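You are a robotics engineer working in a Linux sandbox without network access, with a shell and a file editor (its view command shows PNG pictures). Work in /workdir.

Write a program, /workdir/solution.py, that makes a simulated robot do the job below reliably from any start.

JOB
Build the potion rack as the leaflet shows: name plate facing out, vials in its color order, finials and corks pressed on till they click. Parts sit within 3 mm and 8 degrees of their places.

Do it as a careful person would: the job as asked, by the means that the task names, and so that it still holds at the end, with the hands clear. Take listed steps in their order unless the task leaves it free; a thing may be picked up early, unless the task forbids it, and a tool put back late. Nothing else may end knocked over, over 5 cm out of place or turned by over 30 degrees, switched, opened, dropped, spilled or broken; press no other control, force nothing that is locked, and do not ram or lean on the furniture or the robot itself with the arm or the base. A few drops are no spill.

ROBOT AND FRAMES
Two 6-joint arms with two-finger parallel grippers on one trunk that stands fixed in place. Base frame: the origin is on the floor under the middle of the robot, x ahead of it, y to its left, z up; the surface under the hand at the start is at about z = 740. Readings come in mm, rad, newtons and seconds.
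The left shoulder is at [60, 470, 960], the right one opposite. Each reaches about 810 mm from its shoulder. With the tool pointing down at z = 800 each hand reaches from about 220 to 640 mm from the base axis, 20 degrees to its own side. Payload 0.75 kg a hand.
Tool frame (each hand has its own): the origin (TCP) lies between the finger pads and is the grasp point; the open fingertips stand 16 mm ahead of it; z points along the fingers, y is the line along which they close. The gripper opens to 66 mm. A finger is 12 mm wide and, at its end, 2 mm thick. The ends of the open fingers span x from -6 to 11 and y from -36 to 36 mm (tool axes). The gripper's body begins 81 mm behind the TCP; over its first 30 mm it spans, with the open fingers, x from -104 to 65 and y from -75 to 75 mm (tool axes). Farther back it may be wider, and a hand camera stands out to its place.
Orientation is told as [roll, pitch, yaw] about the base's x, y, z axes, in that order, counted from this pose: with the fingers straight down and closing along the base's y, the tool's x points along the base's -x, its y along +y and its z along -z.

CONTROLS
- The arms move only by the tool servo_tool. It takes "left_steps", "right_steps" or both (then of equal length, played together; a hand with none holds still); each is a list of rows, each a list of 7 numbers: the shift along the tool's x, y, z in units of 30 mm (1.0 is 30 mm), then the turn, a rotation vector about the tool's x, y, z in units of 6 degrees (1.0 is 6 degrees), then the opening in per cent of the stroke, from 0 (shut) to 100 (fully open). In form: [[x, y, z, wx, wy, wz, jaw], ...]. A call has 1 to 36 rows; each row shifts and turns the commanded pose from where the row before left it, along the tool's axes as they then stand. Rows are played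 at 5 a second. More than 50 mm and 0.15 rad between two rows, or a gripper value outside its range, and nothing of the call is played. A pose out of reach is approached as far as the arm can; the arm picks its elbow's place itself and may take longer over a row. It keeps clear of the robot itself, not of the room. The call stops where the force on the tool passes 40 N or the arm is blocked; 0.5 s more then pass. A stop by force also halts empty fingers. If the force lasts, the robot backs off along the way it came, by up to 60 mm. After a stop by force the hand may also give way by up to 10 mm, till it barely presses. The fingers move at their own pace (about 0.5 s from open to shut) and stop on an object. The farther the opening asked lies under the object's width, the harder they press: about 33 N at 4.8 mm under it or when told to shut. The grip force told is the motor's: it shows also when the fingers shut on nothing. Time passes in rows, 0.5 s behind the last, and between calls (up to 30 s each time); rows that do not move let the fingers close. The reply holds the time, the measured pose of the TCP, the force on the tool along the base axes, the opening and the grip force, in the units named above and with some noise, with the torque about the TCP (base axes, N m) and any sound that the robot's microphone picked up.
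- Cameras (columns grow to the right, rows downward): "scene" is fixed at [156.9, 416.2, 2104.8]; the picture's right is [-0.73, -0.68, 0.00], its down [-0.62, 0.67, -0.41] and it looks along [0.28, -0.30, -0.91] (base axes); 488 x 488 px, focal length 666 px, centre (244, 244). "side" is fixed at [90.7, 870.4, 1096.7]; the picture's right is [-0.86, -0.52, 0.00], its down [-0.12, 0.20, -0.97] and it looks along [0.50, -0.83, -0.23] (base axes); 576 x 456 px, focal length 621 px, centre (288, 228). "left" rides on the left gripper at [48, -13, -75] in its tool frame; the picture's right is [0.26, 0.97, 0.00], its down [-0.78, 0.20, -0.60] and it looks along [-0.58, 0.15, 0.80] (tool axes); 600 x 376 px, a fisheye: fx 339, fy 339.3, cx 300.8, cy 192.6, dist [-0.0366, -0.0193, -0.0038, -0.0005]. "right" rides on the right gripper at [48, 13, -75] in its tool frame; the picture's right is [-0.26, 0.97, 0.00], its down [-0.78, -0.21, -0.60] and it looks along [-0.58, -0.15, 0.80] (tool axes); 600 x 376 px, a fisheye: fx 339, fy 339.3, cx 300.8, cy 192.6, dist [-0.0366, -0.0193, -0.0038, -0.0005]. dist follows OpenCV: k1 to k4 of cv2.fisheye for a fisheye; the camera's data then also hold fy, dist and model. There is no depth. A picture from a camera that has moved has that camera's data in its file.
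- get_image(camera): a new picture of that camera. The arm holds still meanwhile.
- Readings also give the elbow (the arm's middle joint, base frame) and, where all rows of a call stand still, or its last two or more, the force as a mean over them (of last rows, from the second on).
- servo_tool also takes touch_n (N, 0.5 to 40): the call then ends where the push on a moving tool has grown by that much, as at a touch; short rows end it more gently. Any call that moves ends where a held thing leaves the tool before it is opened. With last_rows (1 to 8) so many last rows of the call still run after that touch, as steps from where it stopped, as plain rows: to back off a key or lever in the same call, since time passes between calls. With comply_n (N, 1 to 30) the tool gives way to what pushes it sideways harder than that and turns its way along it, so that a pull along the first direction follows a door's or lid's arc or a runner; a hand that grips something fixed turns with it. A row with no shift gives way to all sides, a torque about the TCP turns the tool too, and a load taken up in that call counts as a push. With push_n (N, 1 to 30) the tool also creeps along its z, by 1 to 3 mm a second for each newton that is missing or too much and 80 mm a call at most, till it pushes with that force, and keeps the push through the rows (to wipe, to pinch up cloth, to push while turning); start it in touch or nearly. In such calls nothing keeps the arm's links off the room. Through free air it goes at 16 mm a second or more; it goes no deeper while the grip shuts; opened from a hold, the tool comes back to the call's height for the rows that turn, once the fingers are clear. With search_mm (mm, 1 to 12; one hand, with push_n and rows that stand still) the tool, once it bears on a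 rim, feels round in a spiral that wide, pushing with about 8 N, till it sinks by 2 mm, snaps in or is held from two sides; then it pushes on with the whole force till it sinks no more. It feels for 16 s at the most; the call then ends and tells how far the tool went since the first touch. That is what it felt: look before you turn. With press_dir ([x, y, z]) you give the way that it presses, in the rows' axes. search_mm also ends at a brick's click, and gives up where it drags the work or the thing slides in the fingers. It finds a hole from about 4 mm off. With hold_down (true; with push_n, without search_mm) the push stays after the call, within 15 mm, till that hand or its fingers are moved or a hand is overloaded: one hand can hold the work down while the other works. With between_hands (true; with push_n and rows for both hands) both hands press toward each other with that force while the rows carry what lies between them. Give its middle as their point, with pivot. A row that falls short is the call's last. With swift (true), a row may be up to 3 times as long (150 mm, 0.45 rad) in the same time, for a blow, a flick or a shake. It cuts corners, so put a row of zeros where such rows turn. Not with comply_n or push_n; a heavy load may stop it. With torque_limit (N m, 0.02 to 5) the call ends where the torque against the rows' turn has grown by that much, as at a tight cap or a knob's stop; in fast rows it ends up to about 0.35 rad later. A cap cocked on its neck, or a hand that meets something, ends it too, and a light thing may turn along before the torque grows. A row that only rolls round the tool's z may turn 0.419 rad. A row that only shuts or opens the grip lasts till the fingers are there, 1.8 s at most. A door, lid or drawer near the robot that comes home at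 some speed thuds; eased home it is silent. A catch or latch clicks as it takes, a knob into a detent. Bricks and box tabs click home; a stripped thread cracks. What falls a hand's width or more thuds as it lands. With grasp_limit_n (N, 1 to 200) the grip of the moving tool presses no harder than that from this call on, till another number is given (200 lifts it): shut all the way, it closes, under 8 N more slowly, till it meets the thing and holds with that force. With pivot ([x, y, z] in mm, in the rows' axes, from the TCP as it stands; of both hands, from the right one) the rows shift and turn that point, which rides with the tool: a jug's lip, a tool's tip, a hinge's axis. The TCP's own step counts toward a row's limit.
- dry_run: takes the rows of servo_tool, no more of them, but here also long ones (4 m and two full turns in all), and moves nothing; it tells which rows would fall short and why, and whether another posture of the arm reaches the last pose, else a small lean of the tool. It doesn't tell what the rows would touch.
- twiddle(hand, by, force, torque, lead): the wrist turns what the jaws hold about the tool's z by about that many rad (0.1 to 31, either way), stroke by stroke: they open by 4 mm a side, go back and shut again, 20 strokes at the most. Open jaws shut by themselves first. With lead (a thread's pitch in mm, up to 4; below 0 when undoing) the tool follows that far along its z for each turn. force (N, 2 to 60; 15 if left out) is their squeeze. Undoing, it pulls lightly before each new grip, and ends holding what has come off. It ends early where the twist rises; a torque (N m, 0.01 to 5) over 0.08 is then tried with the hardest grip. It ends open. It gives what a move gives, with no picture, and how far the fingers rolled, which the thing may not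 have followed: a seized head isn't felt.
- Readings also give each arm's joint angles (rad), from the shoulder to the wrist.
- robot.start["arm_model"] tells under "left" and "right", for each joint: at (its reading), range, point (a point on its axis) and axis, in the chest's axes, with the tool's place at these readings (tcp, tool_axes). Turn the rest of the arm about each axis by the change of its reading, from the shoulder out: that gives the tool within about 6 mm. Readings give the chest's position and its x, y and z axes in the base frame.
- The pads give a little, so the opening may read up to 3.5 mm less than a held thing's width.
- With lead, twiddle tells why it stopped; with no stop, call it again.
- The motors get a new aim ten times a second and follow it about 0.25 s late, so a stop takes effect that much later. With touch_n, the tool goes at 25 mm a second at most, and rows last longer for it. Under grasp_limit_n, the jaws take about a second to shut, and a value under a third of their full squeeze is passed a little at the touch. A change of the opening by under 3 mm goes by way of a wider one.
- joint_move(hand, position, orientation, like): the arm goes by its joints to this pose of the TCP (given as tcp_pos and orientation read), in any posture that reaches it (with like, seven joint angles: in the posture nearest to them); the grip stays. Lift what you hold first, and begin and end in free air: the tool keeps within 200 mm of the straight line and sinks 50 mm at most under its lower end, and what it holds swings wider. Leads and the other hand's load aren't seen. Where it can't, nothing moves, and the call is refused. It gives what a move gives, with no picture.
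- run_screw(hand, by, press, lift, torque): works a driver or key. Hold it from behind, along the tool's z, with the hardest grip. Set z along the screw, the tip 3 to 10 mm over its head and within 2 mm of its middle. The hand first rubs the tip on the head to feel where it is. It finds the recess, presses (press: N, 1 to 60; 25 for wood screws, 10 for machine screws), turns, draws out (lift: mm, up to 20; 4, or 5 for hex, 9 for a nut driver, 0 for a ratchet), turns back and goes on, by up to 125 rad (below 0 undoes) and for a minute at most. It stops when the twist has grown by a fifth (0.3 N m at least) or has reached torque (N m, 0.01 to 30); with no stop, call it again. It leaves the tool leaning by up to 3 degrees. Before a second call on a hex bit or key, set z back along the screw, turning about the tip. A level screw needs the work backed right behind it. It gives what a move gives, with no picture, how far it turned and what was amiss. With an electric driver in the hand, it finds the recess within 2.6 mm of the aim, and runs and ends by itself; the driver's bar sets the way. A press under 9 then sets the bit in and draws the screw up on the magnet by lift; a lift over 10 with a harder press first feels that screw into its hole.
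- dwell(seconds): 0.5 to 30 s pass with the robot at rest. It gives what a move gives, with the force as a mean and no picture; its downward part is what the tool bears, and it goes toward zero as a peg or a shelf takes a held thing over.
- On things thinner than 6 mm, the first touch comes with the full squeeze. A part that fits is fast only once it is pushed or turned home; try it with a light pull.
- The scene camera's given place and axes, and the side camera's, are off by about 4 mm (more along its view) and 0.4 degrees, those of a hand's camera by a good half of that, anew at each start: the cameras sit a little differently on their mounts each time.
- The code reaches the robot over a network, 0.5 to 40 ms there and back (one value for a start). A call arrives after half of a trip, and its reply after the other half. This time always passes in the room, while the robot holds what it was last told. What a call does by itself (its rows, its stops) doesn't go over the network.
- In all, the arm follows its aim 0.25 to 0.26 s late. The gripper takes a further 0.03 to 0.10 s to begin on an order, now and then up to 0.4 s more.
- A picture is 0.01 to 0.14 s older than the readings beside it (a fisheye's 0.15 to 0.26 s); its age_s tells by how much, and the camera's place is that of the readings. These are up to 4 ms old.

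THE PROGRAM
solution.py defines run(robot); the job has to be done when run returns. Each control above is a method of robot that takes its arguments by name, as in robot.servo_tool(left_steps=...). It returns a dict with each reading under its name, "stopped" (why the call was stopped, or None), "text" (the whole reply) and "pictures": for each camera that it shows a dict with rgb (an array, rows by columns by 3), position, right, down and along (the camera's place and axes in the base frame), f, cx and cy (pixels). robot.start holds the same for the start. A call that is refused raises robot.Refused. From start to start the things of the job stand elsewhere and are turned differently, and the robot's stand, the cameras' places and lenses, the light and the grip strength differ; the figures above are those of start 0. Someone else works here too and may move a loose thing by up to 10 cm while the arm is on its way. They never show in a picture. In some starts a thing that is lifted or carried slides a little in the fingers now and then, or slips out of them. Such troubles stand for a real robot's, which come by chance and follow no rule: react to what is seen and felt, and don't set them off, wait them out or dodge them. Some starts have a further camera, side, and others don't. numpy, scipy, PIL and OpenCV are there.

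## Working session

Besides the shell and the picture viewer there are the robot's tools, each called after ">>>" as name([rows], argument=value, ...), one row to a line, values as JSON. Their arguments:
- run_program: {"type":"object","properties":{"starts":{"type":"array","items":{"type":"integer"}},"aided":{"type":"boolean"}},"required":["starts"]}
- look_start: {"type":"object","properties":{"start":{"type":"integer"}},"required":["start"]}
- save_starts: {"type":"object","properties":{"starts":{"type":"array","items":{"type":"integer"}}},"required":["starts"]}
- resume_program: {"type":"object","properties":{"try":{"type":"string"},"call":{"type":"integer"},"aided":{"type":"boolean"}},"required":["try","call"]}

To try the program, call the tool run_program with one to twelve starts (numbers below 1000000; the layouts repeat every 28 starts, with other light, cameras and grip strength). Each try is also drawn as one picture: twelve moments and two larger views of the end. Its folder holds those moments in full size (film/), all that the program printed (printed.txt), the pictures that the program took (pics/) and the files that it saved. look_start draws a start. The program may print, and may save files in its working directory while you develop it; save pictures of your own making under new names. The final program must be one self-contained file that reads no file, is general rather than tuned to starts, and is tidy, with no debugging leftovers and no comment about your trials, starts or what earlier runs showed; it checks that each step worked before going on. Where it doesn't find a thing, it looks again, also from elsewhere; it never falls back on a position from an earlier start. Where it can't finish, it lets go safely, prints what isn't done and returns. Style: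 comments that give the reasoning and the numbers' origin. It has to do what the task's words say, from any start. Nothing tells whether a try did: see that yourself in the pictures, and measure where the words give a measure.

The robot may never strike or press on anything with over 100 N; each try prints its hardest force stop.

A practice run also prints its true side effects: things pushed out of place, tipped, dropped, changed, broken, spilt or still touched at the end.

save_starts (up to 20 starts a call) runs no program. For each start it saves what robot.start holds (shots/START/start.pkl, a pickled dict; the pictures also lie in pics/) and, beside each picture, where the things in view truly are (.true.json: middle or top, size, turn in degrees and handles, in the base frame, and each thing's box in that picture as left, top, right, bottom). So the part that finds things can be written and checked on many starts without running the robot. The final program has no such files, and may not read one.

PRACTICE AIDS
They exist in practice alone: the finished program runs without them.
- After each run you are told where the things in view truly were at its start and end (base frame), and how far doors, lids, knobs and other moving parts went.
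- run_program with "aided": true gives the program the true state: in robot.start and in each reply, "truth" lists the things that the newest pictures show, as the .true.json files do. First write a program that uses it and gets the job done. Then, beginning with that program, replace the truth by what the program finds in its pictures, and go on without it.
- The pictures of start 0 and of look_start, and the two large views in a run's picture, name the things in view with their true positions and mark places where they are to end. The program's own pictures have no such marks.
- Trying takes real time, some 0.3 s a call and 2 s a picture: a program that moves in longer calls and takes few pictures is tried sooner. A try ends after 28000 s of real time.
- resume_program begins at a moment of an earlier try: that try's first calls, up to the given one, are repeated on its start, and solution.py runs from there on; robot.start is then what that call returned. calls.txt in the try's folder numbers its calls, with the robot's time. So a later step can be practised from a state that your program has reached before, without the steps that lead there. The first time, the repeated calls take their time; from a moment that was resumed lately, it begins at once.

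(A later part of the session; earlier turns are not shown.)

>>> run_program(starts=[141,142,145,147,149,156,159,160,161,165,166,167], aided=true)

```text
start 141: the program ran to its end; ended at 1217 s after 650 calls; force stops 0; side effects: none; picture: runs/026_start141/film.png
truly, at the start (base frame, mm): name plate middle [520.0, -170.0, 771.0], turned -90.0 degrees; rack rail middle [550.0, 60.0, 765.0], turned -90.0 degrees; turned post middle [425.0, 396.0, 773.0], turned -155.0 degrees; turned post middle [611.0, 355.0, 773.0], turned -87.0 degrees; red vial middle [332.0, 278.0, 795.0], turned -51.0 degrees; yellow vial middle [252.0, 221.0, 784.0], turned 146.0 degrees; green vial middle [479.0, 261.0, 795.0], turned -57.0 degrees; blue vial middle [326.0, 424.0, 784.0], turned 174.0 degrees; purple vial middle [316.0, 190.0, 795.0], turned -101.0 degrees; acorn finial middle [317.0, -114.0, 766.0], turned 35.0 degrees; acorn finial middle [626.0, -153.0, 752.0], turned 95.0 degrees; cork stopper middle [296.0, -278.0, 763.0], turned -49.0 degrees; cork stopper middle [329.0, 26.0, 763.0], turned 24.0 degrees; cork stopper middle [611.0, -179.0, 752.0], turned 173.0 degrees; cork stopper middle [236.0, -157.0, 752.0], turned -124.0 degrees; cork stopper middle [464.0, -344.0, 752.0], turned 81.0 degrees
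truly, at the end (base frame, mm): name plate middle [391.0, 39.0, 779.0], turned -90.0 degrees; rack rail middle [430.0, 39.0, 809.0], turned -90.0 degrees; turned post middle [429.0, -83.0, 791.0], turned 100.0 degrees; turned post middle [431.0, 161.0, 791.0], turned -159.0 degrees; red vial middle [431.0, 124.0, 809.0], turned -179.0 degrees; yellow vial middle [430.0, 82.0, 809.0], turned -169.0 degrees; green vial middle [430.0, 39.0, 809.0], turned -5.0 degrees; blue vial middle [430.0, -4.0, 809.0], turned 39.0 degrees; purple vial middle [431.0, -48.0, 809.0], turned 127.0 degrees; acorn finial middle [429.0, -83.0, 829.0], turned -54.0 degrees; acorn finial middle [431.0, 161.0, 829.0], turned 90.0 degrees; cork stopper middle [430.0, 39.0, 855.0], turned -91.0 degrees; cork stopper middle [431.0, 124.0, 855.0], turned 157.0 degrees; cork stopper middle [431.0, -48.0, 855.0], turned -10.0 degrees; cork stopper middle [430.0, 82.0, 855.0], turned 92.0 degrees; cork stopper middle [430.0, -4.0, 855.0], turned 127.0 degrees
corks: the cork isn't home yet
The rack is built.
built 16 calls 650 sim 1217 real 1564 (robot 1195) cpu 211

start 142: the program ran to its end; ended at 1139 s after 654 calls; force stops 0; side effects: none; picture: runs/026_start142/film.png
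truly, at the start (base frame, mm): name plate middle [570.0, -220.0, 771.0], turned -90.0 degrees; rack rail middle [600.0, 10.0, 765.0], turned -90.0 degrees; turned post middle [365.0, -126.0, 784.0], turned 97.0 degrees; turned post middle [517.0, 162.0, 784.0], turned 6.0 degrees; red vial middle [696.0, 237.0, 784.0], turned -104.0 degrees; yellow vial middle [547.0, 332.0, 792.0], turned 53.0 degrees; green vial middle [415.0, 352.0, 784.0], turned 101.0 degrees; blue vial middle [291.0, -30.0, 784.0], turned 157.0 degrees; purple vial middle [475.0, 237.0, 795.0], turned 20.0 degrees; acorn finial middle [340.0, -167.0, 766.0], turned -107.0 degrees; acorn finial middle [613.0, -243.0, 766.0], turned -178.0 degrees; cork stopper middle [350.0, 14.0, 763.0], turned 70.0 degrees; cork stopper middle [702.0, -283.0, 752.0], turned -74.0 degrees; cork stopper middle [657.0, -224.0, 752.0], turned 113.0 degrees; cork stopper middle [514.0, -361.0, 752.0], turned 95.0 degrees; cork stopper middle [658.0, -317.0, 752.0], turned -115.0 degrees
truly, at the end (base frame, mm): name plate middle [441.0, -14.0, 779.0], turned -90.0 degrees; rack rail middle [480.0, -14.0, 809.0], turned -90.0 degrees; turned post middle [480.0, -136.0, 791.0], turned 26.0 degrees; turned post middle [480.0, 108.0, 791.0], turned -96.0 degrees; red vial middle [480.0, 72.0, 809.0], turned -169.0 degrees; yellow vial middle [480.0, 28.0, 809.0], turned -97.0 degrees; green vial middle [480.0, -15.0, 809.0], turned -19.0 degrees; blue vial middle [479.0, -57.0, 809.0], turned -165.0 degrees; purple vial middle [480.0, -100.0, 809.0], turned 51.0 degrees; acorn finial middle [480.0, -136.0, 829.0], turned -173.0 degrees; acorn finial middle [480.0, 108.0, 829.0], turned -30.0 degrees; cork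 stopper middle [480.0, -100.0, 855.0], turned -90.0 degrees; cork stopper middle [480.0, 28.0, 855.0], turned -39.0 degrees; cork stopper middle [480.0, -15.0, 855.0], turned 135.0 degrees; cork stopper middle [479.0, -57.0, 855.0], turned 56.0 degrees; cork stopper middle [480.0, 72.0, 855.0], turned -38.0 degrees
The rack is built.
built 16 calls 654 sim 1139 real 1485 (robot 1236) cpu 137

start 145: the program ran to its end; ended at 1120 s after 650 calls; force stops 0; side effects: none; picture: runs/026_start145/film.png
truly, at the start (base frame, mm): name plate middle [620.0, -270.0, 771.0], turned -90.0 degrees; rack rail middle [650.0, -40.0, 765.0], turned -90.0 degrees; turned post middle [367.0, -49.0, 773.0], turned 99.0 degrees; turned post middle [345.0, 127.0, 773.0], turned 166.0 degrees; red vial middle [638.0, 145.0, 795.0], turned 72.0 degrees; yellow vial middle [361.0, 207.0, 784.0], turned 75.0 degrees; green vial middle [559.0, 315.0, 753.0], turned 2.0 degrees; blue vial middle [498.0, 321.0, 753.0], turned -2.0 degrees; purple vial middle [395.0, 309.0, 784.0], turned 107.0 degrees; acorn finial middle [433.0, -29.0, 766.0], turned 134.0 degrees; acorn finial middle [420.0, -214.0, 766.0], turned -68.0 degrees; cork stopper middle [487.0, -430.0, 752.0], turned 121.0 degrees; cork stopper middle [342.0, -117.0, 752.0], turned -118.0 degrees; cork stopper middle [378.0, -276.0, 763.0], turned 65.0 degrees; cork stopper middle [569.0, -443.0, 752.0], turned -89.0 degrees; cork stopper middle [600.0, -190.0, 763.0], turned -70.0 degrees
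truly, at the end (base frame, mm): name plate middle [490.0, -63.0, 779.0], turned -90.0 degrees; rack rail middle [530.0, -63.0, 809.0], turned -90.0 degrees; turned post middle [529.0, -186.0, 791.0], turned 44.0 degrees; turned post middle [530.0, 58.0, 791.0], turned 89.0 degrees; red vial middle [531.0, 22.0, 809.0], turned 44.0 degrees; yellow vial middle [531.0, -21.0, 809.0], turned 32.0 degrees; green vial middle [530.0, -63.0, 809.0], turned -35.0 degrees; blue vial middle [529.0, -107.0, 809.0], turned 164.0 degrees; purple vial middle [530.0, -149.0, 809.0], turned 52.0 degrees; acorn finial middle [529.0, -186.0, 829.0], turned 87.0 degrees; acorn finial middle [530.0, 58.0, 829.0], turned -79.0 degrees; cork stopper middle [530.0, -149.0, 855.0], turned 162.0 degrees; cork stopper middle [530.0, -63.0, 855.0], turned -92.0 degrees; cork stopper middle [529.0, -107.0, 855.0], turned 71.0 degrees; cork stopper middle [531.0, -21.0, 855.0], turned -47.0 degrees; cork stopper middle [531.0, 22.0, 855.0], turned -95.0 degrees
The rack is built.
built 16 calls 650 sim 1120 real 1416 (robot 1134) cpu 158

start 147: the program ran to its end; ended at 1498 s after 842 calls; force stops 0; side effects: none; picture: runs/026_start147/film.png
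truly, at the start (base frame, mm): name plate middle [570.0, -170.0, 771.0], turned -90.0 degrees; rack rail middle [600.0, 60.0, 765.0], turned -90.0 degrees; turned post middle [401.0, 185.0, 784.0], turned 92.0 degrees; turned post middle [303.0, 182.0, 773.0], turned 102.0 degrees; red vial middle [687.0, 315.0, 784.0], turned -125.0 degrees; yellow vial middle [455.0, 411.0, 784.0], turned 107.0 degrees; green vial middle [392.0, 362.0, 795.0], turned 167.0 degrees; blue vial middle [690.0, 202.0, 777.0], turned -65.0 degrees; purple vial middle [605.0, 240.0, 795.0], turned 163.0 degrees; acorn finial middle [339.0, -105.0, 766.0], turned 163.0 degrees; acorn finial middle [659.0, -155.0, 755.0], turned 120.0 degrees; cork stopper middle [349.0, 88.0, 763.0], turned -170.0 degrees; cork stopper middle [403.0, -313.0, 752.0], turned 88.0 degrees; cork stopper middle [626.0, -206.0, 763.0], turned -35.0 degrees; cork stopper middle [507.0, -220.0, 763.0], turned -178.0 degrees; cork stopper middle [575.0, -290.0, 763.0], turned 38.0 degrees
truly, at the end (base frame, mm): name plate middle [441.0, 35.0, 779.0], turned -89.0 degrees; rack rail middle [481.0, 36.0, 809.0], turned -89.0 degrees; turned post middle [483.0, -86.0, 791.0], turned 1.0 degrees; turned post middle [480.0, 158.0, 791.0], turned 52.0 degrees; red vial middle [479.0, 122.0, 809.0], turned 113.0 degrees; yellow vial middle [480.0, 79.0, 809.0], turned -40.0 degrees; green vial middle [481.0, 35.0, 809.0], turned 58.0 degrees; blue vial middle [482.0, -6.0, 809.0], turned -33.0 degrees; purple vial middle [483.0, -49.0, 809.0], turned -11.0 degrees; acorn finial middle [483.0, -86.0, 829.0], turned 97.0 degrees; acorn finial middle [480.0, 158.0, 829.0], turned 90.0 degrees; cork stopper middle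 [479.0, 122.0, 855.0], turned 99.0 degrees; cork stopper middle [403.0, -313.0, 752.0], turned 88.0 degrees; cork stopper middle [626.0, -206.0, 763.0], turned -35.0 degrees; cork stopper middle [507.0, -220.0, 763.0], turned -178.0 degrees; cork stopper middle [575.0, -290.0, 763.0], turned 38.0 degrees
corks: the cork can't be found
corks: the cork can't be found
corks: the cork can't be found
corks: the cork can't be found
corks: the cork can't be found
corks: the cork can't be found
corks: the cork can't be found
Not done: corks
built 12 calls 842 sim 1497 real 1785 (robot 1424) cpu 205

start 149: the program ran to its end; ended at 1396 s after 711 calls; force stops 0; side effects: none; picture: runs/026_start149/film.png
truly, at the start (base frame, mm): name plate middle [520.0, -170.0, 771.0], turned -90.0 degrees; rack rail middle [550.0, 60.0, 765.0], turned -90.0 degrees; turned post middle [307.0, 393.0, 773.0], turned -143.0 degrees; turned post middle [315.0, 239.0, 784.0], turned -89.0 degrees; red vial middle [565.0, 234.0, 795.0], turned -170.0 degrees; yellow vial middle [456.0, 399.0, 784.0], turned -170.0 degrees; green vial middle [629.0, 272.0, 784.0], turned 180.0 degrees; blue vial middle [508.0, 280.0, 795.0], turned 119.0 degrees; purple vial middle [258.0, 211.0, 784.0], turned 140.0 degrees; acorn finial middle [621.0, -250.0, 752.0], turned -95.0 degrees; acorn finial middle [357.0, -319.0, 755.0], turned 30.0 degrees; cork stopper middle [407.0, -334.0, 752.0], turned 82.0 degrees; cork stopper middle [245.0, -213.0, 752.0], turned -176.0 degrees; cork stopper middle [608.0, -175.0, 750.0], turned -156.0 degrees; cork stopper middle [468.0, -147.0, 763.0], turned -132.0 degrees; cork stopper middle [554.0, -136.0, 763.0], turned 110.0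 degrees
truly, at the end (base frame, mm): name plate middle [389.0, 38.0, 779.0], turned -90.0 degrees; rack rail middle [429.0, 37.0, 809.0], turned -90.0 degrees; turned post middle [429.0, 159.0, 791.0], turned 169.0 degrees; turned post middle [429.0, -85.0, 791.0], turned 120.0 degrees; red vial middle [429.0, 123.0, 809.0], turned -2.0 degrees; yellow vial middle [429.0, 79.0, 809.0], turned 11.0 degrees; green vial middle [429.0, 37.0, 809.0], turned 121.0 degrees; blue vial middle [428.0, -6.0, 809.0], turned 6.0 degrees; purple vial middle [428.0, -49.0, 809.0], turned 20.0 degrees; acorn finial middle [429.0, 159.0, 829.0], turned -81.0 degrees; acorn finial middle [429.0, -85.0, 829.0], turned 156.0 degrees; cork stopper middle [429.0, 123.0, 855.0], turned 88.0 degrees; cork stopper middle [429.0, 37.0, 855.0], turned 109.0 degrees; cork stopper middle [429.0, 79.0, 855.0], turned 118.0 degrees; cork stopper middle [428.0, -6.0, 855.0], turned -176.0 degrees; cork stopper middle [428.0, -49.0, 855.0], turned 45.0 degrees
corks: the cork wasn't held as planned
The rack is built.
built 16 calls 711 sim 1395 real 1739 (robot 1374) cpu 223

start 156: the program ran to its end; ended at 1309 s after 687 calls; force stops 0; side effects: none; picture: runs/026_start156/film.png
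truly, at the start (base frame, mm): name plate middle [570.0, -220.0, 771.0], turned -90.0 degrees; rack rail middle [600.0, 10.0, 765.0], turned -90.0 degrees; turned post middle [691.0, 261.0, 750.0], turned -93.0 degrees; turned post middle [384.0, -16.0, 784.0], turned 168.0 degrees; red vial middle [689.0, 104.0, 757.0], turned 98.0 degrees; yellow vial middle [357.0, 217.0, 795.0], turned -145.0 degrees; green vial middle [355.0, 140.0, 795.0], turned -159.0 degrees; blue vial middle [297.0, 241.0, 784.0], turned 28.0 degrees; purple vial middle [517.0, 220.0, 795.0], turned 77.0 degrees; acorn finial middle [388.0, -401.0, 755.0], turned 163.0 degrees; acorn finial middle [348.0, -78.0, 766.0], turned 122.0 degrees; cork stopper middle [360.0, -187.0, 763.0], turned 71.0 degrees; cork stopper middle [395.0, -73.0, 763.0], turned -143.0 degrees; cork stopper middle [553.0, -117.0, 763.0], turned 78.0 degrees; cork stopper middle [687.0, -317.0, 752.0], turned 21.0 degrees; cork stopper middle [626.0, -218.0, 763.0], turned -122.0 degrees
truly, at the end (base frame, mm): name plate middle [441.0, -14.0, 779.0], turned -90.0 degrees; rack rail middle [480.0, -14.0, 809.0], turned -90.0 degrees; turned post middle [481.0, -136.0, 791.0], turned -128.0 degrees; turned post middle [480.0, 108.0, 791.0], turned 98.0 degrees; red vial middle [480.0, 73.0, 809.0], turned -137.0 degrees; yellow vial middle [481.0, 30.0, 809.0], turned 102.0 degrees; green vial middle [481.0, -13.0, 809.0], turned 72.0 degrees; blue vial middle [480.0, -57.0, 809.0], turned -53.0 degrees; purple vial middle [481.0, -99.0, 809.0], turned 70.0 degrees; acorn finial middle [481.0, -136.0, 829.0], turned 130.0 degrees; acorn finial middle [480.0, 108.0, 829.0], turned 169.0 degrees; cork stopper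 middle [481.0, -99.0, 855.0], turned 105.0 degrees; cork stopper middle [480.0, 73.0, 855.0], turned -100.0 degrees; cork stopper middle [481.0, -13.0, 855.0], turned 12.0 degrees; cork stopper middle [481.0, 30.0, 855.0], turned 101.0 degrees; cork stopper middle [480.0, -57.0, 855.0], turned -152.0 degrees
posts: the post was not caught
green vial: the green isn't home yet
The rack is built.
built 16 calls 687 sim 1308 real 1648 (robot 1252) cpu 242

start 159: the program ran to its end; ended at 1120 s after 589 calls; force stops 0; side effects: none; picture: runs/026_start159/film.png
truly, at the start (base frame, mm): name plate middle [520.0, -170.0, 771.0], turned -90.0 degrees; rack rail middle [550.0, 60.0, 765.0], turned -90.0 degrees; turned post middle [292.0, 379.0, 773.0], turned 52.0 degrees; turned post middle [348.0, 412.0, 750.0], turned -2.0 degrees; red vial middle [317.0, 251.0, 795.0], turned -116.0 degrees; yellow vial middle [325.0, -17.0, 795.0], turned -175.0 degrees; green vial middle [526.0, 265.0, 795.0], turned 38.0 degrees; blue vial middle [409.0, 216.0, 795.0], turned 75.0 degrees; purple vial middle [556.0, 382.0, 792.0], turned 12.0 degrees; acorn finial middle [576.0, -130.0, 766.0], turned -139.0 degrees; acorn finial middle [282.0, -60.0, 766.0], turned -81.0 degrees; cork stopper middle [332.0, -309.0, 750.0], turned -66.0 degrees; cork stopper middle [410.0, -156.0, 763.0], turned -91.0 degrees; cork stopper middle [614.0, -241.0, 752.0], turned 110.0 degrees; cork stopper middle [339.0, -180.0, 763.0], turned 81.0 degrees; cork stopper middle [621.0, 70.0, 750.0], turned 89.0 degrees
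truly, at the end (base frame, mm): name plate middle [390.0, 35.0, 779.0], turned -90.0 degrees; rack rail middle [430.0, 35.0, 809.0], turned -90.0 degrees; turned post middle [430.0, 157.0, 791.0], turned -30.0 degrees; turned post middle [430.0, -87.0, 791.0], turned 124.0 degrees; red vial middle [429.0, 121.0, 809.0], turned 137.0 degrees; yellow vial middle [429.0, 78.0, 809.0], turned 93.0 degrees; green vial middle [430.0, 36.0, 809.0], turned -94.0 degrees; blue vial middle [430.0, -8.0, 809.0], turned -35.0 degrees; purple vial middle [431.0, -51.0, 809.0], turned -173.0 degrees; acorn finial middle [430.0, -87.0, 829.0], turned -91.0 degrees; acorn finial middle [430.0, 157.0, 829.0], turned 41.0 degrees; cork stopper middle [429.0, 78.0, 855.0], turned 88.0 degrees; cork stopper middle [430.0, -8.0, 855.0], turned -76.0 degrees; cork stopper middle [431.0, -51.0, 855.0], turned -176.0 degrees; cork stopper middle [430.0, 36.0, 855.0], turned 130.0 degrees; cork stopper middle [429.0, 121.0, 855.0], turned 158.0 degrees
blue vial: the blue is no longer where it was
The rack is built.
built 16 calls 589 sim 1119 real 1468 (robot 1154) cpu 181

start 160: the program ran to its end; ended at 1848 s after 965 calls; force stops 0; side effects: none; picture: runs/026_start160/film.png
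truly, at the start (base frame, mm): name plate middle [570.0, -170.0, 771.0], turned -90.0 degrees; rack rail middle [600.0, 60.0, 765.0], turned -90.0 degrees; turned post middle [688.0, 145.0, 753.0], turned -99.0 degrees; turned post middle [304.0, 117.0, 773.0], turned -25.0 degrees; red vial middle [364.0, 245.0, 795.0], turned -75.0 degrees; yellow vial middle [374.0, 397.0, 784.0], turned 150.0 degrees; green vial middle [531.0, 254.0, 795.0], turned 21.0 degrees; blue vial middle [526.0, 410.0, 753.0], turned -173.0 degrees; purple vial middle [473.0, 413.0, 784.0], turned 101.0 degrees; acorn finial middle [289.0, -67.0, 755.0], turned 90.0 degrees; acorn finial middle [338.0, -171.0, 766.0], turned 35.0 degrees; cork stopper middle [349.0, -112.0, 763.0], turned -1.0 degrees; cork stopper middle [620.0, -287.0, 763.0], turned -110.0 degrees; cork stopper middle [657.0, -105.0, 752.0], turned 169.0 degrees; cork stopper middle [469.0, -343.0, 752.0], turned 176.0 degrees; cork stopper middle [695.0, -222.0, 752.0], turned 21.0 degrees
truly, at the end (base frame, mm): name plate middle [440.0, 36.0, 779.0], turned -90.0 degrees; rack rail middle [479.0, 36.0, 809.0], turned -90.0 degrees; turned post middle [480.0, -87.0, 791.0], turned -122.0 degrees; turned post middle [479.0, 158.0, 791.0], turned -84.0 degrees; red vial middle [479.0, 122.0, 809.0], turned -35.0 degrees; yellow vial middle [478.0, 79.0, 809.0], turned 11.0 degrees; green vial middle [479.0, 36.0, 809.0], turned -99.0 degrees; blue vial middle [480.0, -6.0, 809.0], turned -111.0 degrees; purple vial middle [480.0, -50.0, 809.0], turned -76.0 degrees; acorn finial middle [480.0, -87.0, 829.0], turned 45.0 degrees; acorn finial middle [479.0, 158.0, 829.0], turned 55.0 degrees; cork stopper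 middle [480.0, -50.0, 855.0], turned -16.0 degrees; cork stopper middle [479.0, 36.0, 855.0], turned -30.0 degrees; cork stopper middle [657.0, -105.0, 752.0], turned 169.0 degrees; cork stopper middle [478.0, 79.0, 855.0], turned 28.0 degrees; cork stopper middle [480.0, -6.0, 855.0], turned 102.0 degrees
finials: the cork is no longer where it was
blue vial: the left arm stopped: stopped in row 10 (left hand): the held thing left the tool; the commanded pose is now the measured one
corks: the cork is no longer where it was
corks: the cork has slipped too far in the fingers
corks: no way to bring the cork to its place
corks: the cork wasn't held as planned
corks: the cork can't be found
corks: the cork can't be found
corks: the cork can't be found
corks: no way to bring the cork to its place
corks: the cork can't be found
exit
built 15 calls 965 sim 1848 real 2107 (robot 1616) cpu 336

start 161: the program ran to its end; ended at 1237 s after 652 calls; force stops 0; side effects: none; picture: runs/026_start161/film.png
truly, at the start (base frame, mm): name plate middle [570.0, -170.0, 771.0], turned -90.0 degrees; rack rail middle [600.0, 60.0, 765.0], turned -90.0 degrees; turned post middle [488.0, 327.0, 787.0], turned -42.0 degrees; turned post middle [663.0, 252.0, 773.0], turned 17.0 degrees; red vial middle [590.0, 268.0, 795.0], turned 155.0 degrees; yellow vial middle [360.0, 77.0, 795.0], turned 125.0 degrees; green vial middle [605.0, 325.0, 798.0], turned -90.0 degrees; blue vial middle [537.0, 267.0, 795.0], turned -162.0 degrees; purple vial middle [358.0, 271.0, 795.0], turned -41.0 degrees; acorn finial middle [344.0, -310.0, 755.0], turned -107.0 degrees; acorn finial middle [294.0, -12.0, 755.0], turned -42.0 degrees; cork stopper middle [474.0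, -137.0, 763.0], turned -178.0 degrees; cork stopper middle [401.0, 53.0, 763.0], turned 0.0 degrees; cork stopper middle [359.0, -54.0, 763.0], turned 139.0 degrees; cork stopper middle [331.0, -240.0, 763.0], turned -78.0 degrees; cork stopper middle [671.0, -114.0, 750.0], turned -86.0 degrees
truly, at the end (base frame, mm): name plate middle [441.0, 36.0, 779.0], turned -90.0 degrees; rack rail middle [480.0, 36.0, 809.0], turned -90.0 degrees; turned post middle [481.0, 158.0, 791.0], turned -82.0 degrees; turned post middle [480.0, -86.0, 791.0], turned 79.0 degrees; red vial middle [481.0, 121.0, 809.0], turned -152.0 degrees; yellow vial middle [480.0, 79.0, 809.0], turned -17.0 degrees; green vial middle [480.0, 37.0, 809.0], turned 144.0 degrees; blue vial middle [481.0, -7.0, 809.0], turned 70.0 degrees; purple vial middle [479.0, -50.0, 809.0], turned -42.0 degrees; acorn finial middle [480.0, -86.0, 829.0], turned -108.0 degrees; acorn finial middle [481.0, 158.0, 829.0], turned -67.0 degrees; cork stopper middle [479.0, -50.0, 855.0], turned -149.0 degrees; cork stopper middle [481.0, 121.0, 855.0], turned -137.0 degrees; cork stopper middle [480.0, 79.0, 855.0], turned 106.0 degrees; cork stopper middle [481.0, -7.0, 855.0], turned -79.0 degrees; cork stopper middle [480.0, 37.0, 855.0], turned -158.0 degrees
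purple vial: the purple wasn't held as planned
The rack is built.
built 16 calls 652 sim 1237 real 1601 (robot 1254) cpu 198

start 165: the program ran to its end; ended at 1074 s after 591 calls; force stops 0; side effects: none; picture: runs/026_start165/film.png
truly, at the start (base frame, mm): name plate middle [570.0, -220.0, 771.0], turned -90.0 degrees; rack rail middle [600.0, 10.0, 765.0], turned -90.0 degrees; turned post middle [328.0, 198.0, 784.0], turned 57.0 degrees; turned post middle [447.0, 366.0, 773.0], turned 174.0 degrees; red vial middle [297.0, 257.0, 784.0], turned 50.0 degrees; yellow vial middle [288.0, 360.0, 753.0], turned 3.0 degrees; green vial middle [505.0, 231.0, 795.0], turned 120.0 degrees; blue vial middle [383.0, -29.0, 795.0], turned -90.0 degrees; purple vial middle [338.0, 45.0, 795.0], turned 42.0 degrees; acorn finial middle [368.0, -135.0, 766.0], turned 45.0 degrees; acorn finial middle [335.0, -76.0, 766.0], turned 158.0 degrees; cork stopper middle [681.0, -339.0, 752.0], turned -97.0 degrees; cork stopper middle [401.0, -393.0, 752.0], turned 50.0 degrees; cork stopper middle [545.0, -149.0, 763.0], turned -131.0 degrees; cork stopper middle [657.0, -190.0, 752.0], turned -94.0 degrees; cork stopper middle [626.0, -277.0, 763.0], turned -37.0 degrees
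truly, at the end (base frame, mm): name plate middle [441.0, -14.0, 779.0], turned -90.0 degrees; rack rail middle [480.0, -14.0, 809.0], turned -90.0 degrees; turned post middle [481.0, -136.0, 791.0], turned -19.0 degrees; turned post middle [480.0, 108.0, 791.0], turned 118.0 degrees; red vial middle [480.0, 72.0, 809.0], turned -66.0 degrees; yellow vial middle [481.0, 29.0, 809.0], turned -97.0 degrees; green vial middle [480.0, -14.0, 809.0], turned 1.0 degrees; blue vial middle [480.0, -58.0, 809.0], turned -62.0 degrees; purple vial middle [481.0, -100.0, 809.0], turned 82.0 degrees; acorn finial middle [480.0, 108.0, 829.0], turned 71.0 degrees; acorn finial middle [481.0, -136.0, 829.0], turned 67.0 degrees; cork stopper middle [480.0, 72.0, 855.0], turned -14.0 degrees; cork stopper middle [481.0, -100.0, 855.0], turned -164.0 degrees; cork stopper middle [480.0, -14.0, 855.0], turned 144.0 degrees; cork stopper middle [481.0, 29.0, 855.0], turned -32.0 degrees; cork stopper middle [480.0, -58.0, 855.0], turned -83.0 degrees
The rack is built.
built 16 calls 591 sim 1074 real 1366 (robot 1106) cpu 145

start 166: the program ran to its end; ended at 1314 s after 683 calls; force stops 0; side effects: none; picture: runs/026_start166/film.png
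truly, at the start (base frame, mm): name plate middle [570.0, -220.0, 771.0], turned -90.0 degrees; rack rail middle [600.0, 10.0, 765.0], turned -90.0 degrees; turned post middle [300.0, 88.0, 773.0], turned -108.0 degrees; turned post middle [653.0, 285.0, 773.0], turned 161.0 degrees; red vial middle [399.0, 335.0, 784.0], turned -180.0 degrees; yellow vial middle [341.0, 202.0, 795.0], turned 15.0 degrees; green vial middle [528.0, 206.0, 795.0], turned 141.0 degrees; blue vial middle [388.0, 19.0, 795.0], turned -147.0 degrees; purple vial middle [513.0, 364.0, 753.0], turned -180.0 degrees; acorn finial middle [367.0, -93.0, 766.0], turned -76.0 degrees; acorn finial middle [570.0, -338.0, 766.0], turned 76.0 degrees; cork stopper middle [333.0, -168.0, 763.0], turned 144.0 degrees; cork stopper middle [428.0, -264.0, 763.0], turned -130.0 degrees; cork stopper middle [378.0, -133.0, 763.0], turned -96.0 degrees; cork stopper middle [637.0, -205.0, 763.0], turned -142.0 degrees; cork stopper middle [542.0, -200.0, 763.0], turned 11.0 degrees
truly, at the end (base frame, mm): name plate middle [440.0, -14.0, 779.0], turned -90.0 degrees; rack rail middle [479.0, -15.0, 809.0], turned -90.0 degrees; turned post middle [479.0, 107.0, 791.0], turned -169.0 degrees; turned post middle [480.0, -137.0, 791.0], turned 175.0 degrees; red vial middle [479.0, 71.0, 809.0], turned 33.0 degrees; yellow vial middle [479.0, 28.0, 809.0], turned -100.0 degrees; green vial middle [479.0, -15.0, 809.0], turned 29.0 degrees; blue vial middle [479.0, -58.0, 809.0], turned -117.0 degrees; purple vial middle [481.0, -100.0, 809.0], turned 99.0 degrees; acorn finial middle [480.0, -137.0, 829.0], turned -134.0 degrees; acorn finial middle [479.0, 107.0, 829.0], turned 75.0 degrees; cork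 stopper middle [479.0, 71.0, 855.0], turned 82.0 degrees; cork stopper middle [479.0, -58.0, 855.0], turned -157.0 degrees; cork stopper middle [479.0, 28.0, 855.0], turned -108.0 degrees; cork stopper middle [479.0, -15.0, 855.0], turned -128.0 degrees; cork stopper middle [481.0, -100.0, 855.0], turned 157.0 degrees
finials: the finial was not caught
blue vial: the blue isn't home yet
The rack is built.
built 16 calls 683 sim 1314 real 1727 (robot 1338) cpu 215

start 167: the program ran to its end; ended at 1192 s after 656 calls; force stops 0; side effects: none; picture: runs/026_start167/film.png
truly, at the start (base frame, mm): name plate middle [570.0, -220.0, 771.0], turned -90.0 degrees; rack rail middle [600.0, 10.0, 765.0], turned -90.0 degrees; turned post middle [354.0, -16.0, 784.0], turned 7.0 degrees; turned post middle [361.0, 187.0, 784.0], turned 47.0 degrees; red vial middle [363.0, 33.0, 795.0], turned -94.0 degrees; yellow vial middle [291.0, 15.0, 784.0], turned 18.0 degrees; green vial middle [389.0, 341.0, 784.0], turned 28.0 degrees; blue vial middle [644.0, 282.0, 795.0], turned -19.0 degrees; purple vial middle [326.0, 331.0, 784.0], turned 119.0 degrees; acorn finial middle [460.0, -256.0, 766.0], turned 46.0 degrees; acorn finial middle [382.0, -83.0, 766.0], turned 150.0 degrees; cork stopper middle [307.0, -228.0, 752.0], turned 167.0 degrees; cork stopper middle [548.0, -142.0, 763.0], turned -17.0 degrees; cork stopper middle [544.0, -55.0, 763.0], turned 49.0 degrees; cork stopper middle [349.0, -371.0, 750.0], turned -175.0 degrees; cork stopper middle [625.0, -278.0, 763.0], turned 163.0 degrees
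truly, at the end (base frame, mm): name plate middle [440.0, -15.0, 779.0], turned -90.0 degrees; rack rail middle [480.0, -16.0, 809.0], turned -90.0 degrees; turned post middle [480.0, -137.0, 791.0], turned 108.0 degrees; turned post middle [480.0, 107.0, 791.0], turned -13.0 degrees; red vial middle [479.0, 71.0, 809.0], turned 126.0 degrees; yellow vial middle [479.0, 27.0, 809.0], turned -101.0 degrees; green vial middle [480.0, -16.0, 809.0], turned -93.0 degrees; blue vial middle [479.0, -58.0, 809.0], turned -44.0 degrees; purple vial middle [481.0, -101.0, 809.0], turned 73.0 degrees; acorn finial middle [480.0, -137.0, 829.0], turned -66.0 degrees; acorn finial middle [480.0, 107.0, 829.0], turned 102.0 degrees; cork stopper middle [481.0, -101.0, 855.0], turned 6.0 degrees; cork stopper middle [479.0, 27.0, 855.0], turned -81.0 degrees; cork stopper middle [479.0, -58.0, 855.0], turned -110.0 degrees; cork stopper middle [479.0, 71.0, 855.0], turned -10.0 degrees; cork stopper middle [480.0, -16.0, 855.0], turned 144.0 degrees
The rack is built.
built 16 calls 656 sim 1191 real 1525 (robot 1212) cpu 166
```

```bash
cd /workdir; grep -v -E 'look|TEXT' runs/026_start147/log.txt | grep -E 'PLAN|SETBACK|recovered|lost' | cut -c1-150 | tail -32; echo; grep -v -E 'look|TEXT' runs/026_start160/log.txt | grep -E 'cork|SETBACK|recovered|lost' | grep -v review | cut -c1-170 | tail -52
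```

```text
 141   240 == PLAN purple [125.1 205.7 795.0] tilt 0 left cost 0.1 pick [123.5 208.2 823.0] h-108 t0 put [-111.0 -18.0 823.0] h0 t0 spot 6.1s
 159   286 == PLAN rail [120.0 25.0 765.0] tilt 0 left cost 4.2 pick [121.4 144.0 779.6] h0 t9 put [0.4 118.7 824.6] h0 t9 SEAT 2.4s
 207   354 == PLAN finial [-137.9 -143.2 766.5] tilt 0 right cost 0.1 pick [-136.7 -141.9 774.3] h49 t7 put [2.2 -122.5 837.3] h-12 t7 SEAT 2.6s
 233   397 == PLAN finial [178.3 -191.3 755.5] tilt 0 right cost 6.1 pick [171.3 -191.9 760.3] h4 t29 put [-120.9 -94.2 771.3] h-15 t29 spot 3.2s
 252   434 == PLAN finial [-112.4 -95.2 766.5] tilt 0 left cost 0.1 pick [-112.7 -91.0 773.5] h-83 t7 put [-0.8 126.7 836.5] h-98 t7 SEAT 2.0s
 281   488 == PLAN red [207.1 280.4 784.0] tilt 0 left cost 0.6 pick [201.9 280.0 810.9] h4 t14 put [1.5 90.8 836.9] h-118 t14 SEAT 2.1s
 342   592 == PLAN yellow [-24.6 375.6 784.0] tilt 0 left cost 0.1 pick [-27.3 372.4 811.5] h49 t7 put [0.4 47.3 837.5] h-97 t7 SEAT 2.5s
 375   656 == PLAN green [-87.7 327.9 794.0] tilt 0 left cost 0.5 pick [-87.4 328.3 822.5] h48 t14 put [0.1 -0.4 838.5] h-60 t15 SEAT 2.3s
 404   710 == PLAN blue [211.6 162.3 773.6] tilt 59 left cost 11.0 pick [202.9 164.2 778.8] h-12 t30 put [-116.5 129.5 773.0] h135 t0 spot 20.5s
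 423   771 == PLAN blue [-118.5 125.3 763.8] tilt 90 right cost 5.0 pick [-134.0 109.5 772.7] h45 t37 put [-7.7 -46.4 832.1] h21 t52 SEAT 5.9s
 471   857 == PLAN purple [-112.4 -18.0 795.0] tilt 0 right cost 0.5 pick [-108.9 -21.6 822.0] h135 t14 put [2.1 -91.0 836.9] h86 t14 SEAT 1.3s
 501   922 == PLAN cork [-128.8 51.8 763.0] tilt 0 left cost 0.6 pick [-126.8 54.1 783.5] h-108 t0 put [2.1 84.9 876.5] h-38 t0 SEAT 1.0s
 568  1044 == NO PLAN cork [0.0 0.0 12.0] [0.0 0.0 1.0] cork [0.0 0.0 12.0] [0.0 0.0 1.0] cork [0.0 0.0 12.0] [0.0 0.0 1.0] cork [0.0 0.0 12.0] [0.0 0
 568  1044 !! SETBACK the cork can't be found
 570  1051    recovered; lost ['cork', 'cork', 'cork', 'cork']
 613  1125 == NO PLAN cork [0.0 0.0 12.0] [0.0 0.0 1.0] cork [0.0 0.0 12.0] [0.0 0.0 1.0] cork [0.0 0.0 12.0] [0.0 0.0 1.0] cork [0.0 0.0 12.0] [0.0 0
 613  1125 !! SETBACK the cork can't be found
 615  1131    recovered; lost ['cork', 'cork', 'cork', 'cork']
 658  1201 == NO PLAN cork [0.0 0.0 12.0] [0.0 0.0 1.0] cork [0.0 0.0 12.0] [0.0 0.0 1.0] cork [0.0 0.0 12.0] [0.0 0.0 1.0] cork [0.0 0.0 12.0] [0.0 0
 658  1201 !! SETBACK the cork can't be found
 660  1208    recovered; lost ['cork', 'cork', 'cork', 'cork']
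 703  1275 == NO PLAN cork [0.0 0.0 12.0] [0.0 0.0 1.0] cork [0.0 0.0 12.0] [0.0 0.0 1.0] cork [0.0 0.0 12.0] [0.0 0.0 1.0] cork [0.0 0.0 12.0] [0.0 0
 703  1275 !! SETBACK the cork can't be found
 705  1282    recovered; lost ['cork', 'cork', 'cork', 'cork']
 748  1343 == NO PLAN cork [0.0 0.0 12.0] [0.0 0.0 1.0] cork [0.0 0.0 12.0] [0.0 0.0 1.0] cork [0.0 0.0 12.0] [0.0 0.0 1.0] cork [0.0 0.0 12.0] [0.0 0
 748  1343 !! SETBACK the cork can't be found
 750  1350    recovered; lost ['cork', 'cork', 'cork', 'cork']
 793  1418 == NO PLAN cork [0.0 0.0 12.0] [0.0 0.0 1.0] cork [0.0 0.0 12.0] [0.0 0.0 1.0] cork [0.0 0.0 12.0] [0.0 0.0 1.0] cork [0.0 0.0 12.0] [0.0 0
 793  1418 !! SETBACK the cork can't be found
 795  1425    recovered; lost ['cork', 'cork', 'cork', 'cork']
 838  1487 == NO PLAN cork [0.0 0.0 12.0] [0.0 0.0 1.0] cork [0.0 0.0 12.0] [0.0 0.0 1.0] cork [0.0 0.0 12.0] [0.0 0.0 1.0] cork [0.0 0.0 12.0] [0.0 0
 838  1487 !! SETBACK the cork can't be found

 248   439 !! SETBACK the cork is no longer where it was
 261   469    recovered; lost ['cork']
 410   744 !! SETBACK the left arm stopped: stopped in row 10 (left hand): the held thing left the tool; the commanded pose is now the measured one
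 422   772    recovered; lost ['cork']
 520   992 == PLAN cork [-10.1 -376.9 752.0] tilt 0 right cost 1.1 pick [-13.5 -380.9 771.4] h49 t14 put [-1.2 -89.9 875.4] h76 t14 SEAT 2.9s
 523  1000 !! SETBACK the cork is no longer where it was
 533  1014    recovered; lost ['cork', 'cork']
 533  1014 == PLAN cork [-130.9 -146.8 763.0] tilt 0 right cost 1.1 pick [-135.2 -149.7 782.4] h34 t14 put [-5.0 -86.7 875.4] h18 t15 SEAT 1.7s
 537  1031 confirm cork fit#47 [537] share 0.96 n 27 [0.5 -0.5 0.0 | 0.0 -0.0 0.0] | est-true [0.6 -0.2 0.0] tilt 0
 548  1050 measure cork 2 fit#48 [545, 548] share 0.87 n 40 [-0.1 -0.2 0.5 | 0.1 -0.7 -0.0] in hand [-2.2 -0.3 29.3]
 558  1062 left cork rack [-0.9 1.1 0.0 | -0.0 -0.0 0.5] fit#49 [556, 558] share 0.93 n 40 [-0.5 0.6 -0.3 | -0.8 -0.9 -0.0] | est-true [-0.6 0.7 0.7] tilt 0
 558  1062 == PLAN cork [218.9 -256.9 751.5] tilt 66 right cost 3.2 pick [205.4 -257.4 765.1] h2 t36 put [-7.6 -42.7 873.8] h6 t30 SEAT 0.8s
 563  1073 confirm cork fit#50 [563] share 0.59 n 10 [0.2 -0.0 0.3 | -0.0 0.1 -0.0] | est-true [4.1 0.1 -0.3] tilt 0
 574  1098 measure cork 2 fit#51 [571, 574] share 0.70 n 26 [-0.7 -0.4 4.8 | -2.2 19.6 0.1] in hand [6.5 0.2 22.3]
 574  1098 !! SETBACK the cork has slipped too far in the fingers
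 582  1116 measure cork 2 fit#52 [579, 582] share 0.91 n 73 [-0.9 -0.6 -0.3 | -0.9 1.8 0.3] in hand [5.3 0.2 22.2]
 600  1159    recovered; lost ['cork', 'cork']
 600  1159 == PLAN cork [-117.5 -77.3 760.9] tilt 61 right cost 2.8 pick [-132.9 -85.2 772.5] h27 t31 put [-0.7 -43.8 876.8] h81 t29 SEAT 0.8s
 603  1169 confirm cork fit#53 [603] share 0.96 n 49 [0.3 0.2 0.2 | 1.5 -2.3 0.5] | est-true [0.8 -0.1 0.1] tilt 63
 615  1196 measure cork 2 fit#54 [612, 615] share 0.73 n 65 [0.2 0.8 -0.0 | -1.8 -0.0 0.0] in hand [12.4 -0.4 27.7]
 632  1214 left cork rack [-1.2 0.8 0.0 | -0.0 -0.0 0.4] fit#55 [630, 632] share 0.85 n 93 [0.7 0.4 -0.7 | 1.0 0.3 0.0] | est-true [-0.2 0.2 0.3] tilt 0
 632  1214 == NO PLAN cork [0.0 0.0 12.0] [0.0 0.0 1.0] cork [-10.1 -376.9 752.0] [0.0 0.0 1.0] cork [138.2 -322.8 765.9] [0.5 0.2 -0.8]
 632  1214 !! SETBACK no way to bring the cork to its place
 650  1264    recovered; lost ['cork']
 650  1264 == PLAN cork [140.0 -322.5 763.0] tilt 0 right cost 2.8 pick [133.0 -321.1 780.8] h-10 t29 put [-3.6 -5.8 873.8] h70 t29 SEAT 0.9s
 653  1274 confirm cork fit#56 [653] share 0.86 n 18 [-0.2 0.1 0.0 | -0.0 0.0 -0.0] | est-true [-0.2 -0.4 0.0] tilt 0
 665  1303 measure cork 2 fit#57 [662, 665] share 0.85 n 40 [0.2 -0.7 2.4 | 0.6 -0.3 -0.0] in hand [-5.8 1.0 24.9]
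 675  1315 left cork rack [-1.0 1.0 0.0 | -0.0 -0.0 0.4] fit#58 [673, 675] share 0.97 n 39 [-0.1 -0.3 0.1 | 0.8 -0.3 0.0] | est-true [-0.1 -0.2 1.1] tilt 0
 675  1315 == PLAN cork [-13.1 -380.9 755.2] tilt 156 right cost 15.9 pick [-11.5 -377.9 763.3] h-117 t36 put [-109.7 -160.3 767.8] h135 t30 spot 16.7s
 680  1338 confirm cork fit#59 [680] share 0.00 n 0 [0.0 0.0 0.0 | 0.0 0.0 0.0] | est-true [-2.1 -2.9 3.2] tilt 0
 689  1355 measure cork 1 fit#60 [689] share 0.97 n 32 [-2.6 2.6 3.9 | -13.8 -13.9 -0.2] in hand [13.9 0.4 15.3]
 694  1361 !! SETBACK the cork wasn't held as planned
 707  1392    recovered; lost ['cork']
 707  1392 == PLAN cork [-115.4 -152.5 761.1] tilt 65 right cost 3.4 pick [-108.3 -160.7 775.3] h130 t20 put [-3.1 35.7 871.7] h76 t44 SEAT 0.3s
 711  1404 confirm cork fit#61 [711] share 0.80 n 40 [0.0 -0.1 0.1 | 0.3 -0.1 -0.5] | est-true [0.6 -0.6 0.2] tilt 63
 721  1428 measure cork 2 fit#62 [718, 721] share 0.81 n 51 [0.2 -0.9 1.3 | 3.7 -1.3 -0.0] in hand [-10.6 1.1 23.8]
 733  1442 left cork rack [-0.6 0.8 0.0 | -0.0 -0.0 0.4] fit#63 [731, 733] share 0.89 n 49 [-0.3 0.2 -0.5 | -0.4 -0.7 -0.0] | est-true [0.8 -0.0 0.5] tilt 0
 776  1522 == NO PLAN cork [0.0 0.0 12.0] [0.0 0.0 1.0]
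 776  1522 !! SETBACK the cork can't be found
 778  1529    recovered; lost ['cork']
 821  1602 == NO PLAN cork [0.0 0.0 12.0] [0.0 0.0 1.0]
 821  1602 !! SETBACK the cork can't be found
 823  1609    recovered; lost ['cork']
 866  1678 == NO PLAN cork [0.0 0.0 12.0] [0.0 0.0 1.0]
 866  1678 !! SETBACK the cork can't be found
 868  1684    recovered; lost ['cork']
 911  1750 == NO PLAN cork [173.3 -139.0 749.9] [0.6 -0.6 0.6]
 911  1750 !! SETBACK no way to bring the cork to its place
 922  1785    recovered; lost ['cork']
 965  1848 == NO PLAN cork [173.3 -139.0 749.9] [0.6 -0.6 0.6]
 965  1848 !! SETBACK the cork can't be found
```

```bash
cd /workdir && cat tmp/t70.py; cat tmp/t93.py; cat tmp/t91.py; sed -n 1,83p dev/hooks.py | cut -c1-220 | sed -n 39,83p
```

```text
exec(open('/workdir/tmp/fitview.py').read().split("if __name__")[0])
r=sys.argv[1]; a,b=int(sys.argv[2]),int(sys.argv[3]); what=sys.argv[4]
for e in unpickle(rundir(r)+'/calls.pkl'):
    if a<=e['n']<=b:
        R=e['r']; tr=[t for t in R.get('truth',[]) if what in t['name']]
        print(e['n'],e['name'],[ (k[0],len(v)) for k,v in e['args'].items() if 'steps' in k], 't%.1f'%R.get('t',0),'L',R.get('left_tcp_pos'),R.get('left_width'),'R',R.get('right_tcp_pos'),R.get('right_width'),[(t['centre'],t['tilt']) for t in tr][:2], R.get('stopped') or '')
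exec(open('/workdir/tmp/fitview.py').read().split("if __name__")[0])
r=sys.argv[1]; a,b=int(sys.argv[2]),int(sys.argv[3]); s=sys.argv[4]
for e in unpickle(rundir(r)+'/calls.pkl'):
    if a<=e['n']<=b:
        R=e['r']
        if e['name']=='servo_tool': print(e['n'],R['t'],R[s+'_tcp_pos'],np.round(np.array(R[s+'_joint angles'])/DEG,1),R[s+'_ft_force'],np.round(np.sum(e['args'].get(s+'_steps',[[0]*7]),0)[:3]*30,1))
        else: print(e['n'],e['args'],{k:v for k,v in R.items() if k!='truth'})
exec(open('tmp/t81.py').read().split("if __name__=='__main__':\n  for s,name")[0])
def state_at(run,n):
    st=[s for s in unpickle(f'runs/{run}/states.pkl') if s['n']<=n][-1]; cell=restore(st)
    R=[e['r'] for e in unpickle(f'runs/{run}/calls.pkl') if e['n']<=n and e['name']=='servo_tool'][-1]
    for a in cell.arms:
        a.note(R); v=[v for v in unpickle(f'runs/{run}/views.pkl') if v['n']<=n and v['side']==a.side][-1]; a.errors=v['errors']
        if v['n']>st['n'] and len(v['own'])>1:
            k,T=v['own'][1]; a.load={**ROUND,'rail':RAIL,'plate':PLATE}[k].at(inverse(a.tool(v['q']))@T)
            cell.loose.remove(min((p for p in cell.loose if p.kind==k),key=lambda p:0))
    return cell
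if __name__=='__main__':
    cell=state_at(sys.argv[1],int(sys.argv[2])); arm=[a for a in cell.arms if a.load][0]; o=arm.other
    print(tilt_of(arm.tool()),tilt_of(o.tool()),'apart',cell.apart(o,o.q[None]))
    _r=cell.route
    def route(a,T,op):
        r=_r(a,T,op); print(tilt_of(T),r and cell.apart(a,r[0][::2]).round()[:14]); return r
    cell.route=route; cell.travel=lambda *a:print('travel')
    print(cell.vantage(o,foot(arm.held),np.diag([2,.3,2.])**2))
def look(self,rack,scenery):
    before=self.tool(); R0=rack.T; v=_look(self,rack,scenery); a,b=v.fits; v.n=F['spy'].n; v.side=self.side; v.opening=self.opening
    d=difference(self.tool(),before)
    if not v.sure or norm(d[:3])>2.5 or norm(rack.T[:3,3]-R0[:3,3])>1 or any(f.count>40 and f.share<.7 for f in v.fits): note('  look',self.side,'board %.2f n %d rack %.2f n %d'%(a.share,a.count,b.share,b.count),d,'slid'
    pickle.dump(dict(n=v.n,side=v.side,T=v.T,own=[brief(t) for t in v.own],opening=v.opening,errors=self.errors,q=self.q,share=a.share,count=a.count,rshare=b.share,rcount=b.count,rack=rack.T),F['views']); F['views'].flus
    return v
Arm.look=look
def tilt_of(T): return '%s h%d t%d'%(fmt(T[:3,3]),np.arctan2(T[1,2],T[0,2])/DEG,np.arccos(-T[2,2])/DEG)
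def dump(cell):
    arms=[{k:(brief(v) if k=='load' and v else v) for k,v in a.__dict__.items() if k not in('robot','reply','other','leg')} for a in cell.arms]
    pickle.dump(dict(n=F['spy'].n,base=cell.base,shunned=cell.shunned,arms=arms,leaflet=[t.T for t in cell.furniture if t.kind=='leaflet'],rack=(cell.rack.T,cell.rack.doubt,[brief(t) for t in cell.rack.built]),**{k:[brie
def unpickle(f):
    f=open(f,'rb')
    while True:
        try: yield pickle.load(f)
        except (EOFError,pickle.UnpicklingError): return
def restore(st,robot=None):
    K={**ROUND,'rail':RAIL,'plate':PLATE}; cell=Cell.__new__(Cell); cell.robot=robot; cell.base=st['base']; cell.arms=[]; cell.shunned=st.get('shunned',[]); cell.surveys=1
    for d in st['arms']:
        a=Arm.__new__(Arm); a.__dict__.update(d); a.robot=robot; a.load=d['load'] and K[d['load'][0]].at(d['load'][1]); cell.arms.append(a)
    for a in cell.arms:
        if not hasattr(a,'offset'):
            m=np.array((47.7,-12.6*a.sign,-74.9)); d=a.nominal_mount[:3,3]-m; a.offset=FINGERS_DOWN@d; a.nominal_mount=shifted(a.nominal_mount,-d); a.errors[9:12]+=d; a.sounds=[]
            a.doubt[:9,:9]+=np.diag([(.2*DEG)**2]*6+[4]*3)
    cell.arms[0].other,cell.arms[1].other=cell.arms[::-1]
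    cell.furniture=[*BASKETS,TRUNK.at(cell.base),*[LEAFLET.at(T) for T in st['leaflet']]]
    for k in('loose','lost'): setattr(cell,k,[K[kind].at(T) if T[2,3] else K[kind] for kind,T in st[k]])
    cell.rack=Rack(); cell.rack.T,cell.rack.doubt,b=st['rack']; cell.rack.built=[[s.part for S in ALL_STEPS for s in S if s.part.kind==kind and norm(s.part.T[:3,3]-T[:3,3])<8][0] for kind,T in b]
    return cell
_next_leg=next_leg
def next_leg(cell,seats):
    dump(cell); t=time.process_time()
    if CFG['stop'] and CFG['stop'](cell): raise SystemExit
    try: leg=_next_leg(cell,seats)
    except Setback: note('== NO PLAN',*[x for p in cell.lost for x in(p.kind,p.centre,p.axis)]); raise
    F['arm']=lambda:leg.arm; F['kind']=leg.part.kind; F['part']=lambda: leg.arm.held if leg.arm.load else None
    note('== PLAN',leg.part.kind,leg.part.centre,'tilt %d'%(angle_between(leg.part.axis,UP)/DEG),leg.arm.side,'cost %.1f'%leg.cost,'pick',tilt_of(leg.pick),'put',tilt_of(leg.put),'SEAT' if leg.site.seat else 'spot','%.1f
    return leg
_recover=recover
def trouble(e):
    note('!! SETBACK',e); F['setbacks']=F.get('setbacks',0)+1
    if F['setbacks']>CFG.get('setbacks',3): raise SystemExit
def recover(cell):
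    _recover(cell); note('   recovered; lost',[t.kind for t in cell.lost])
_Cell=Cell.__init__
```

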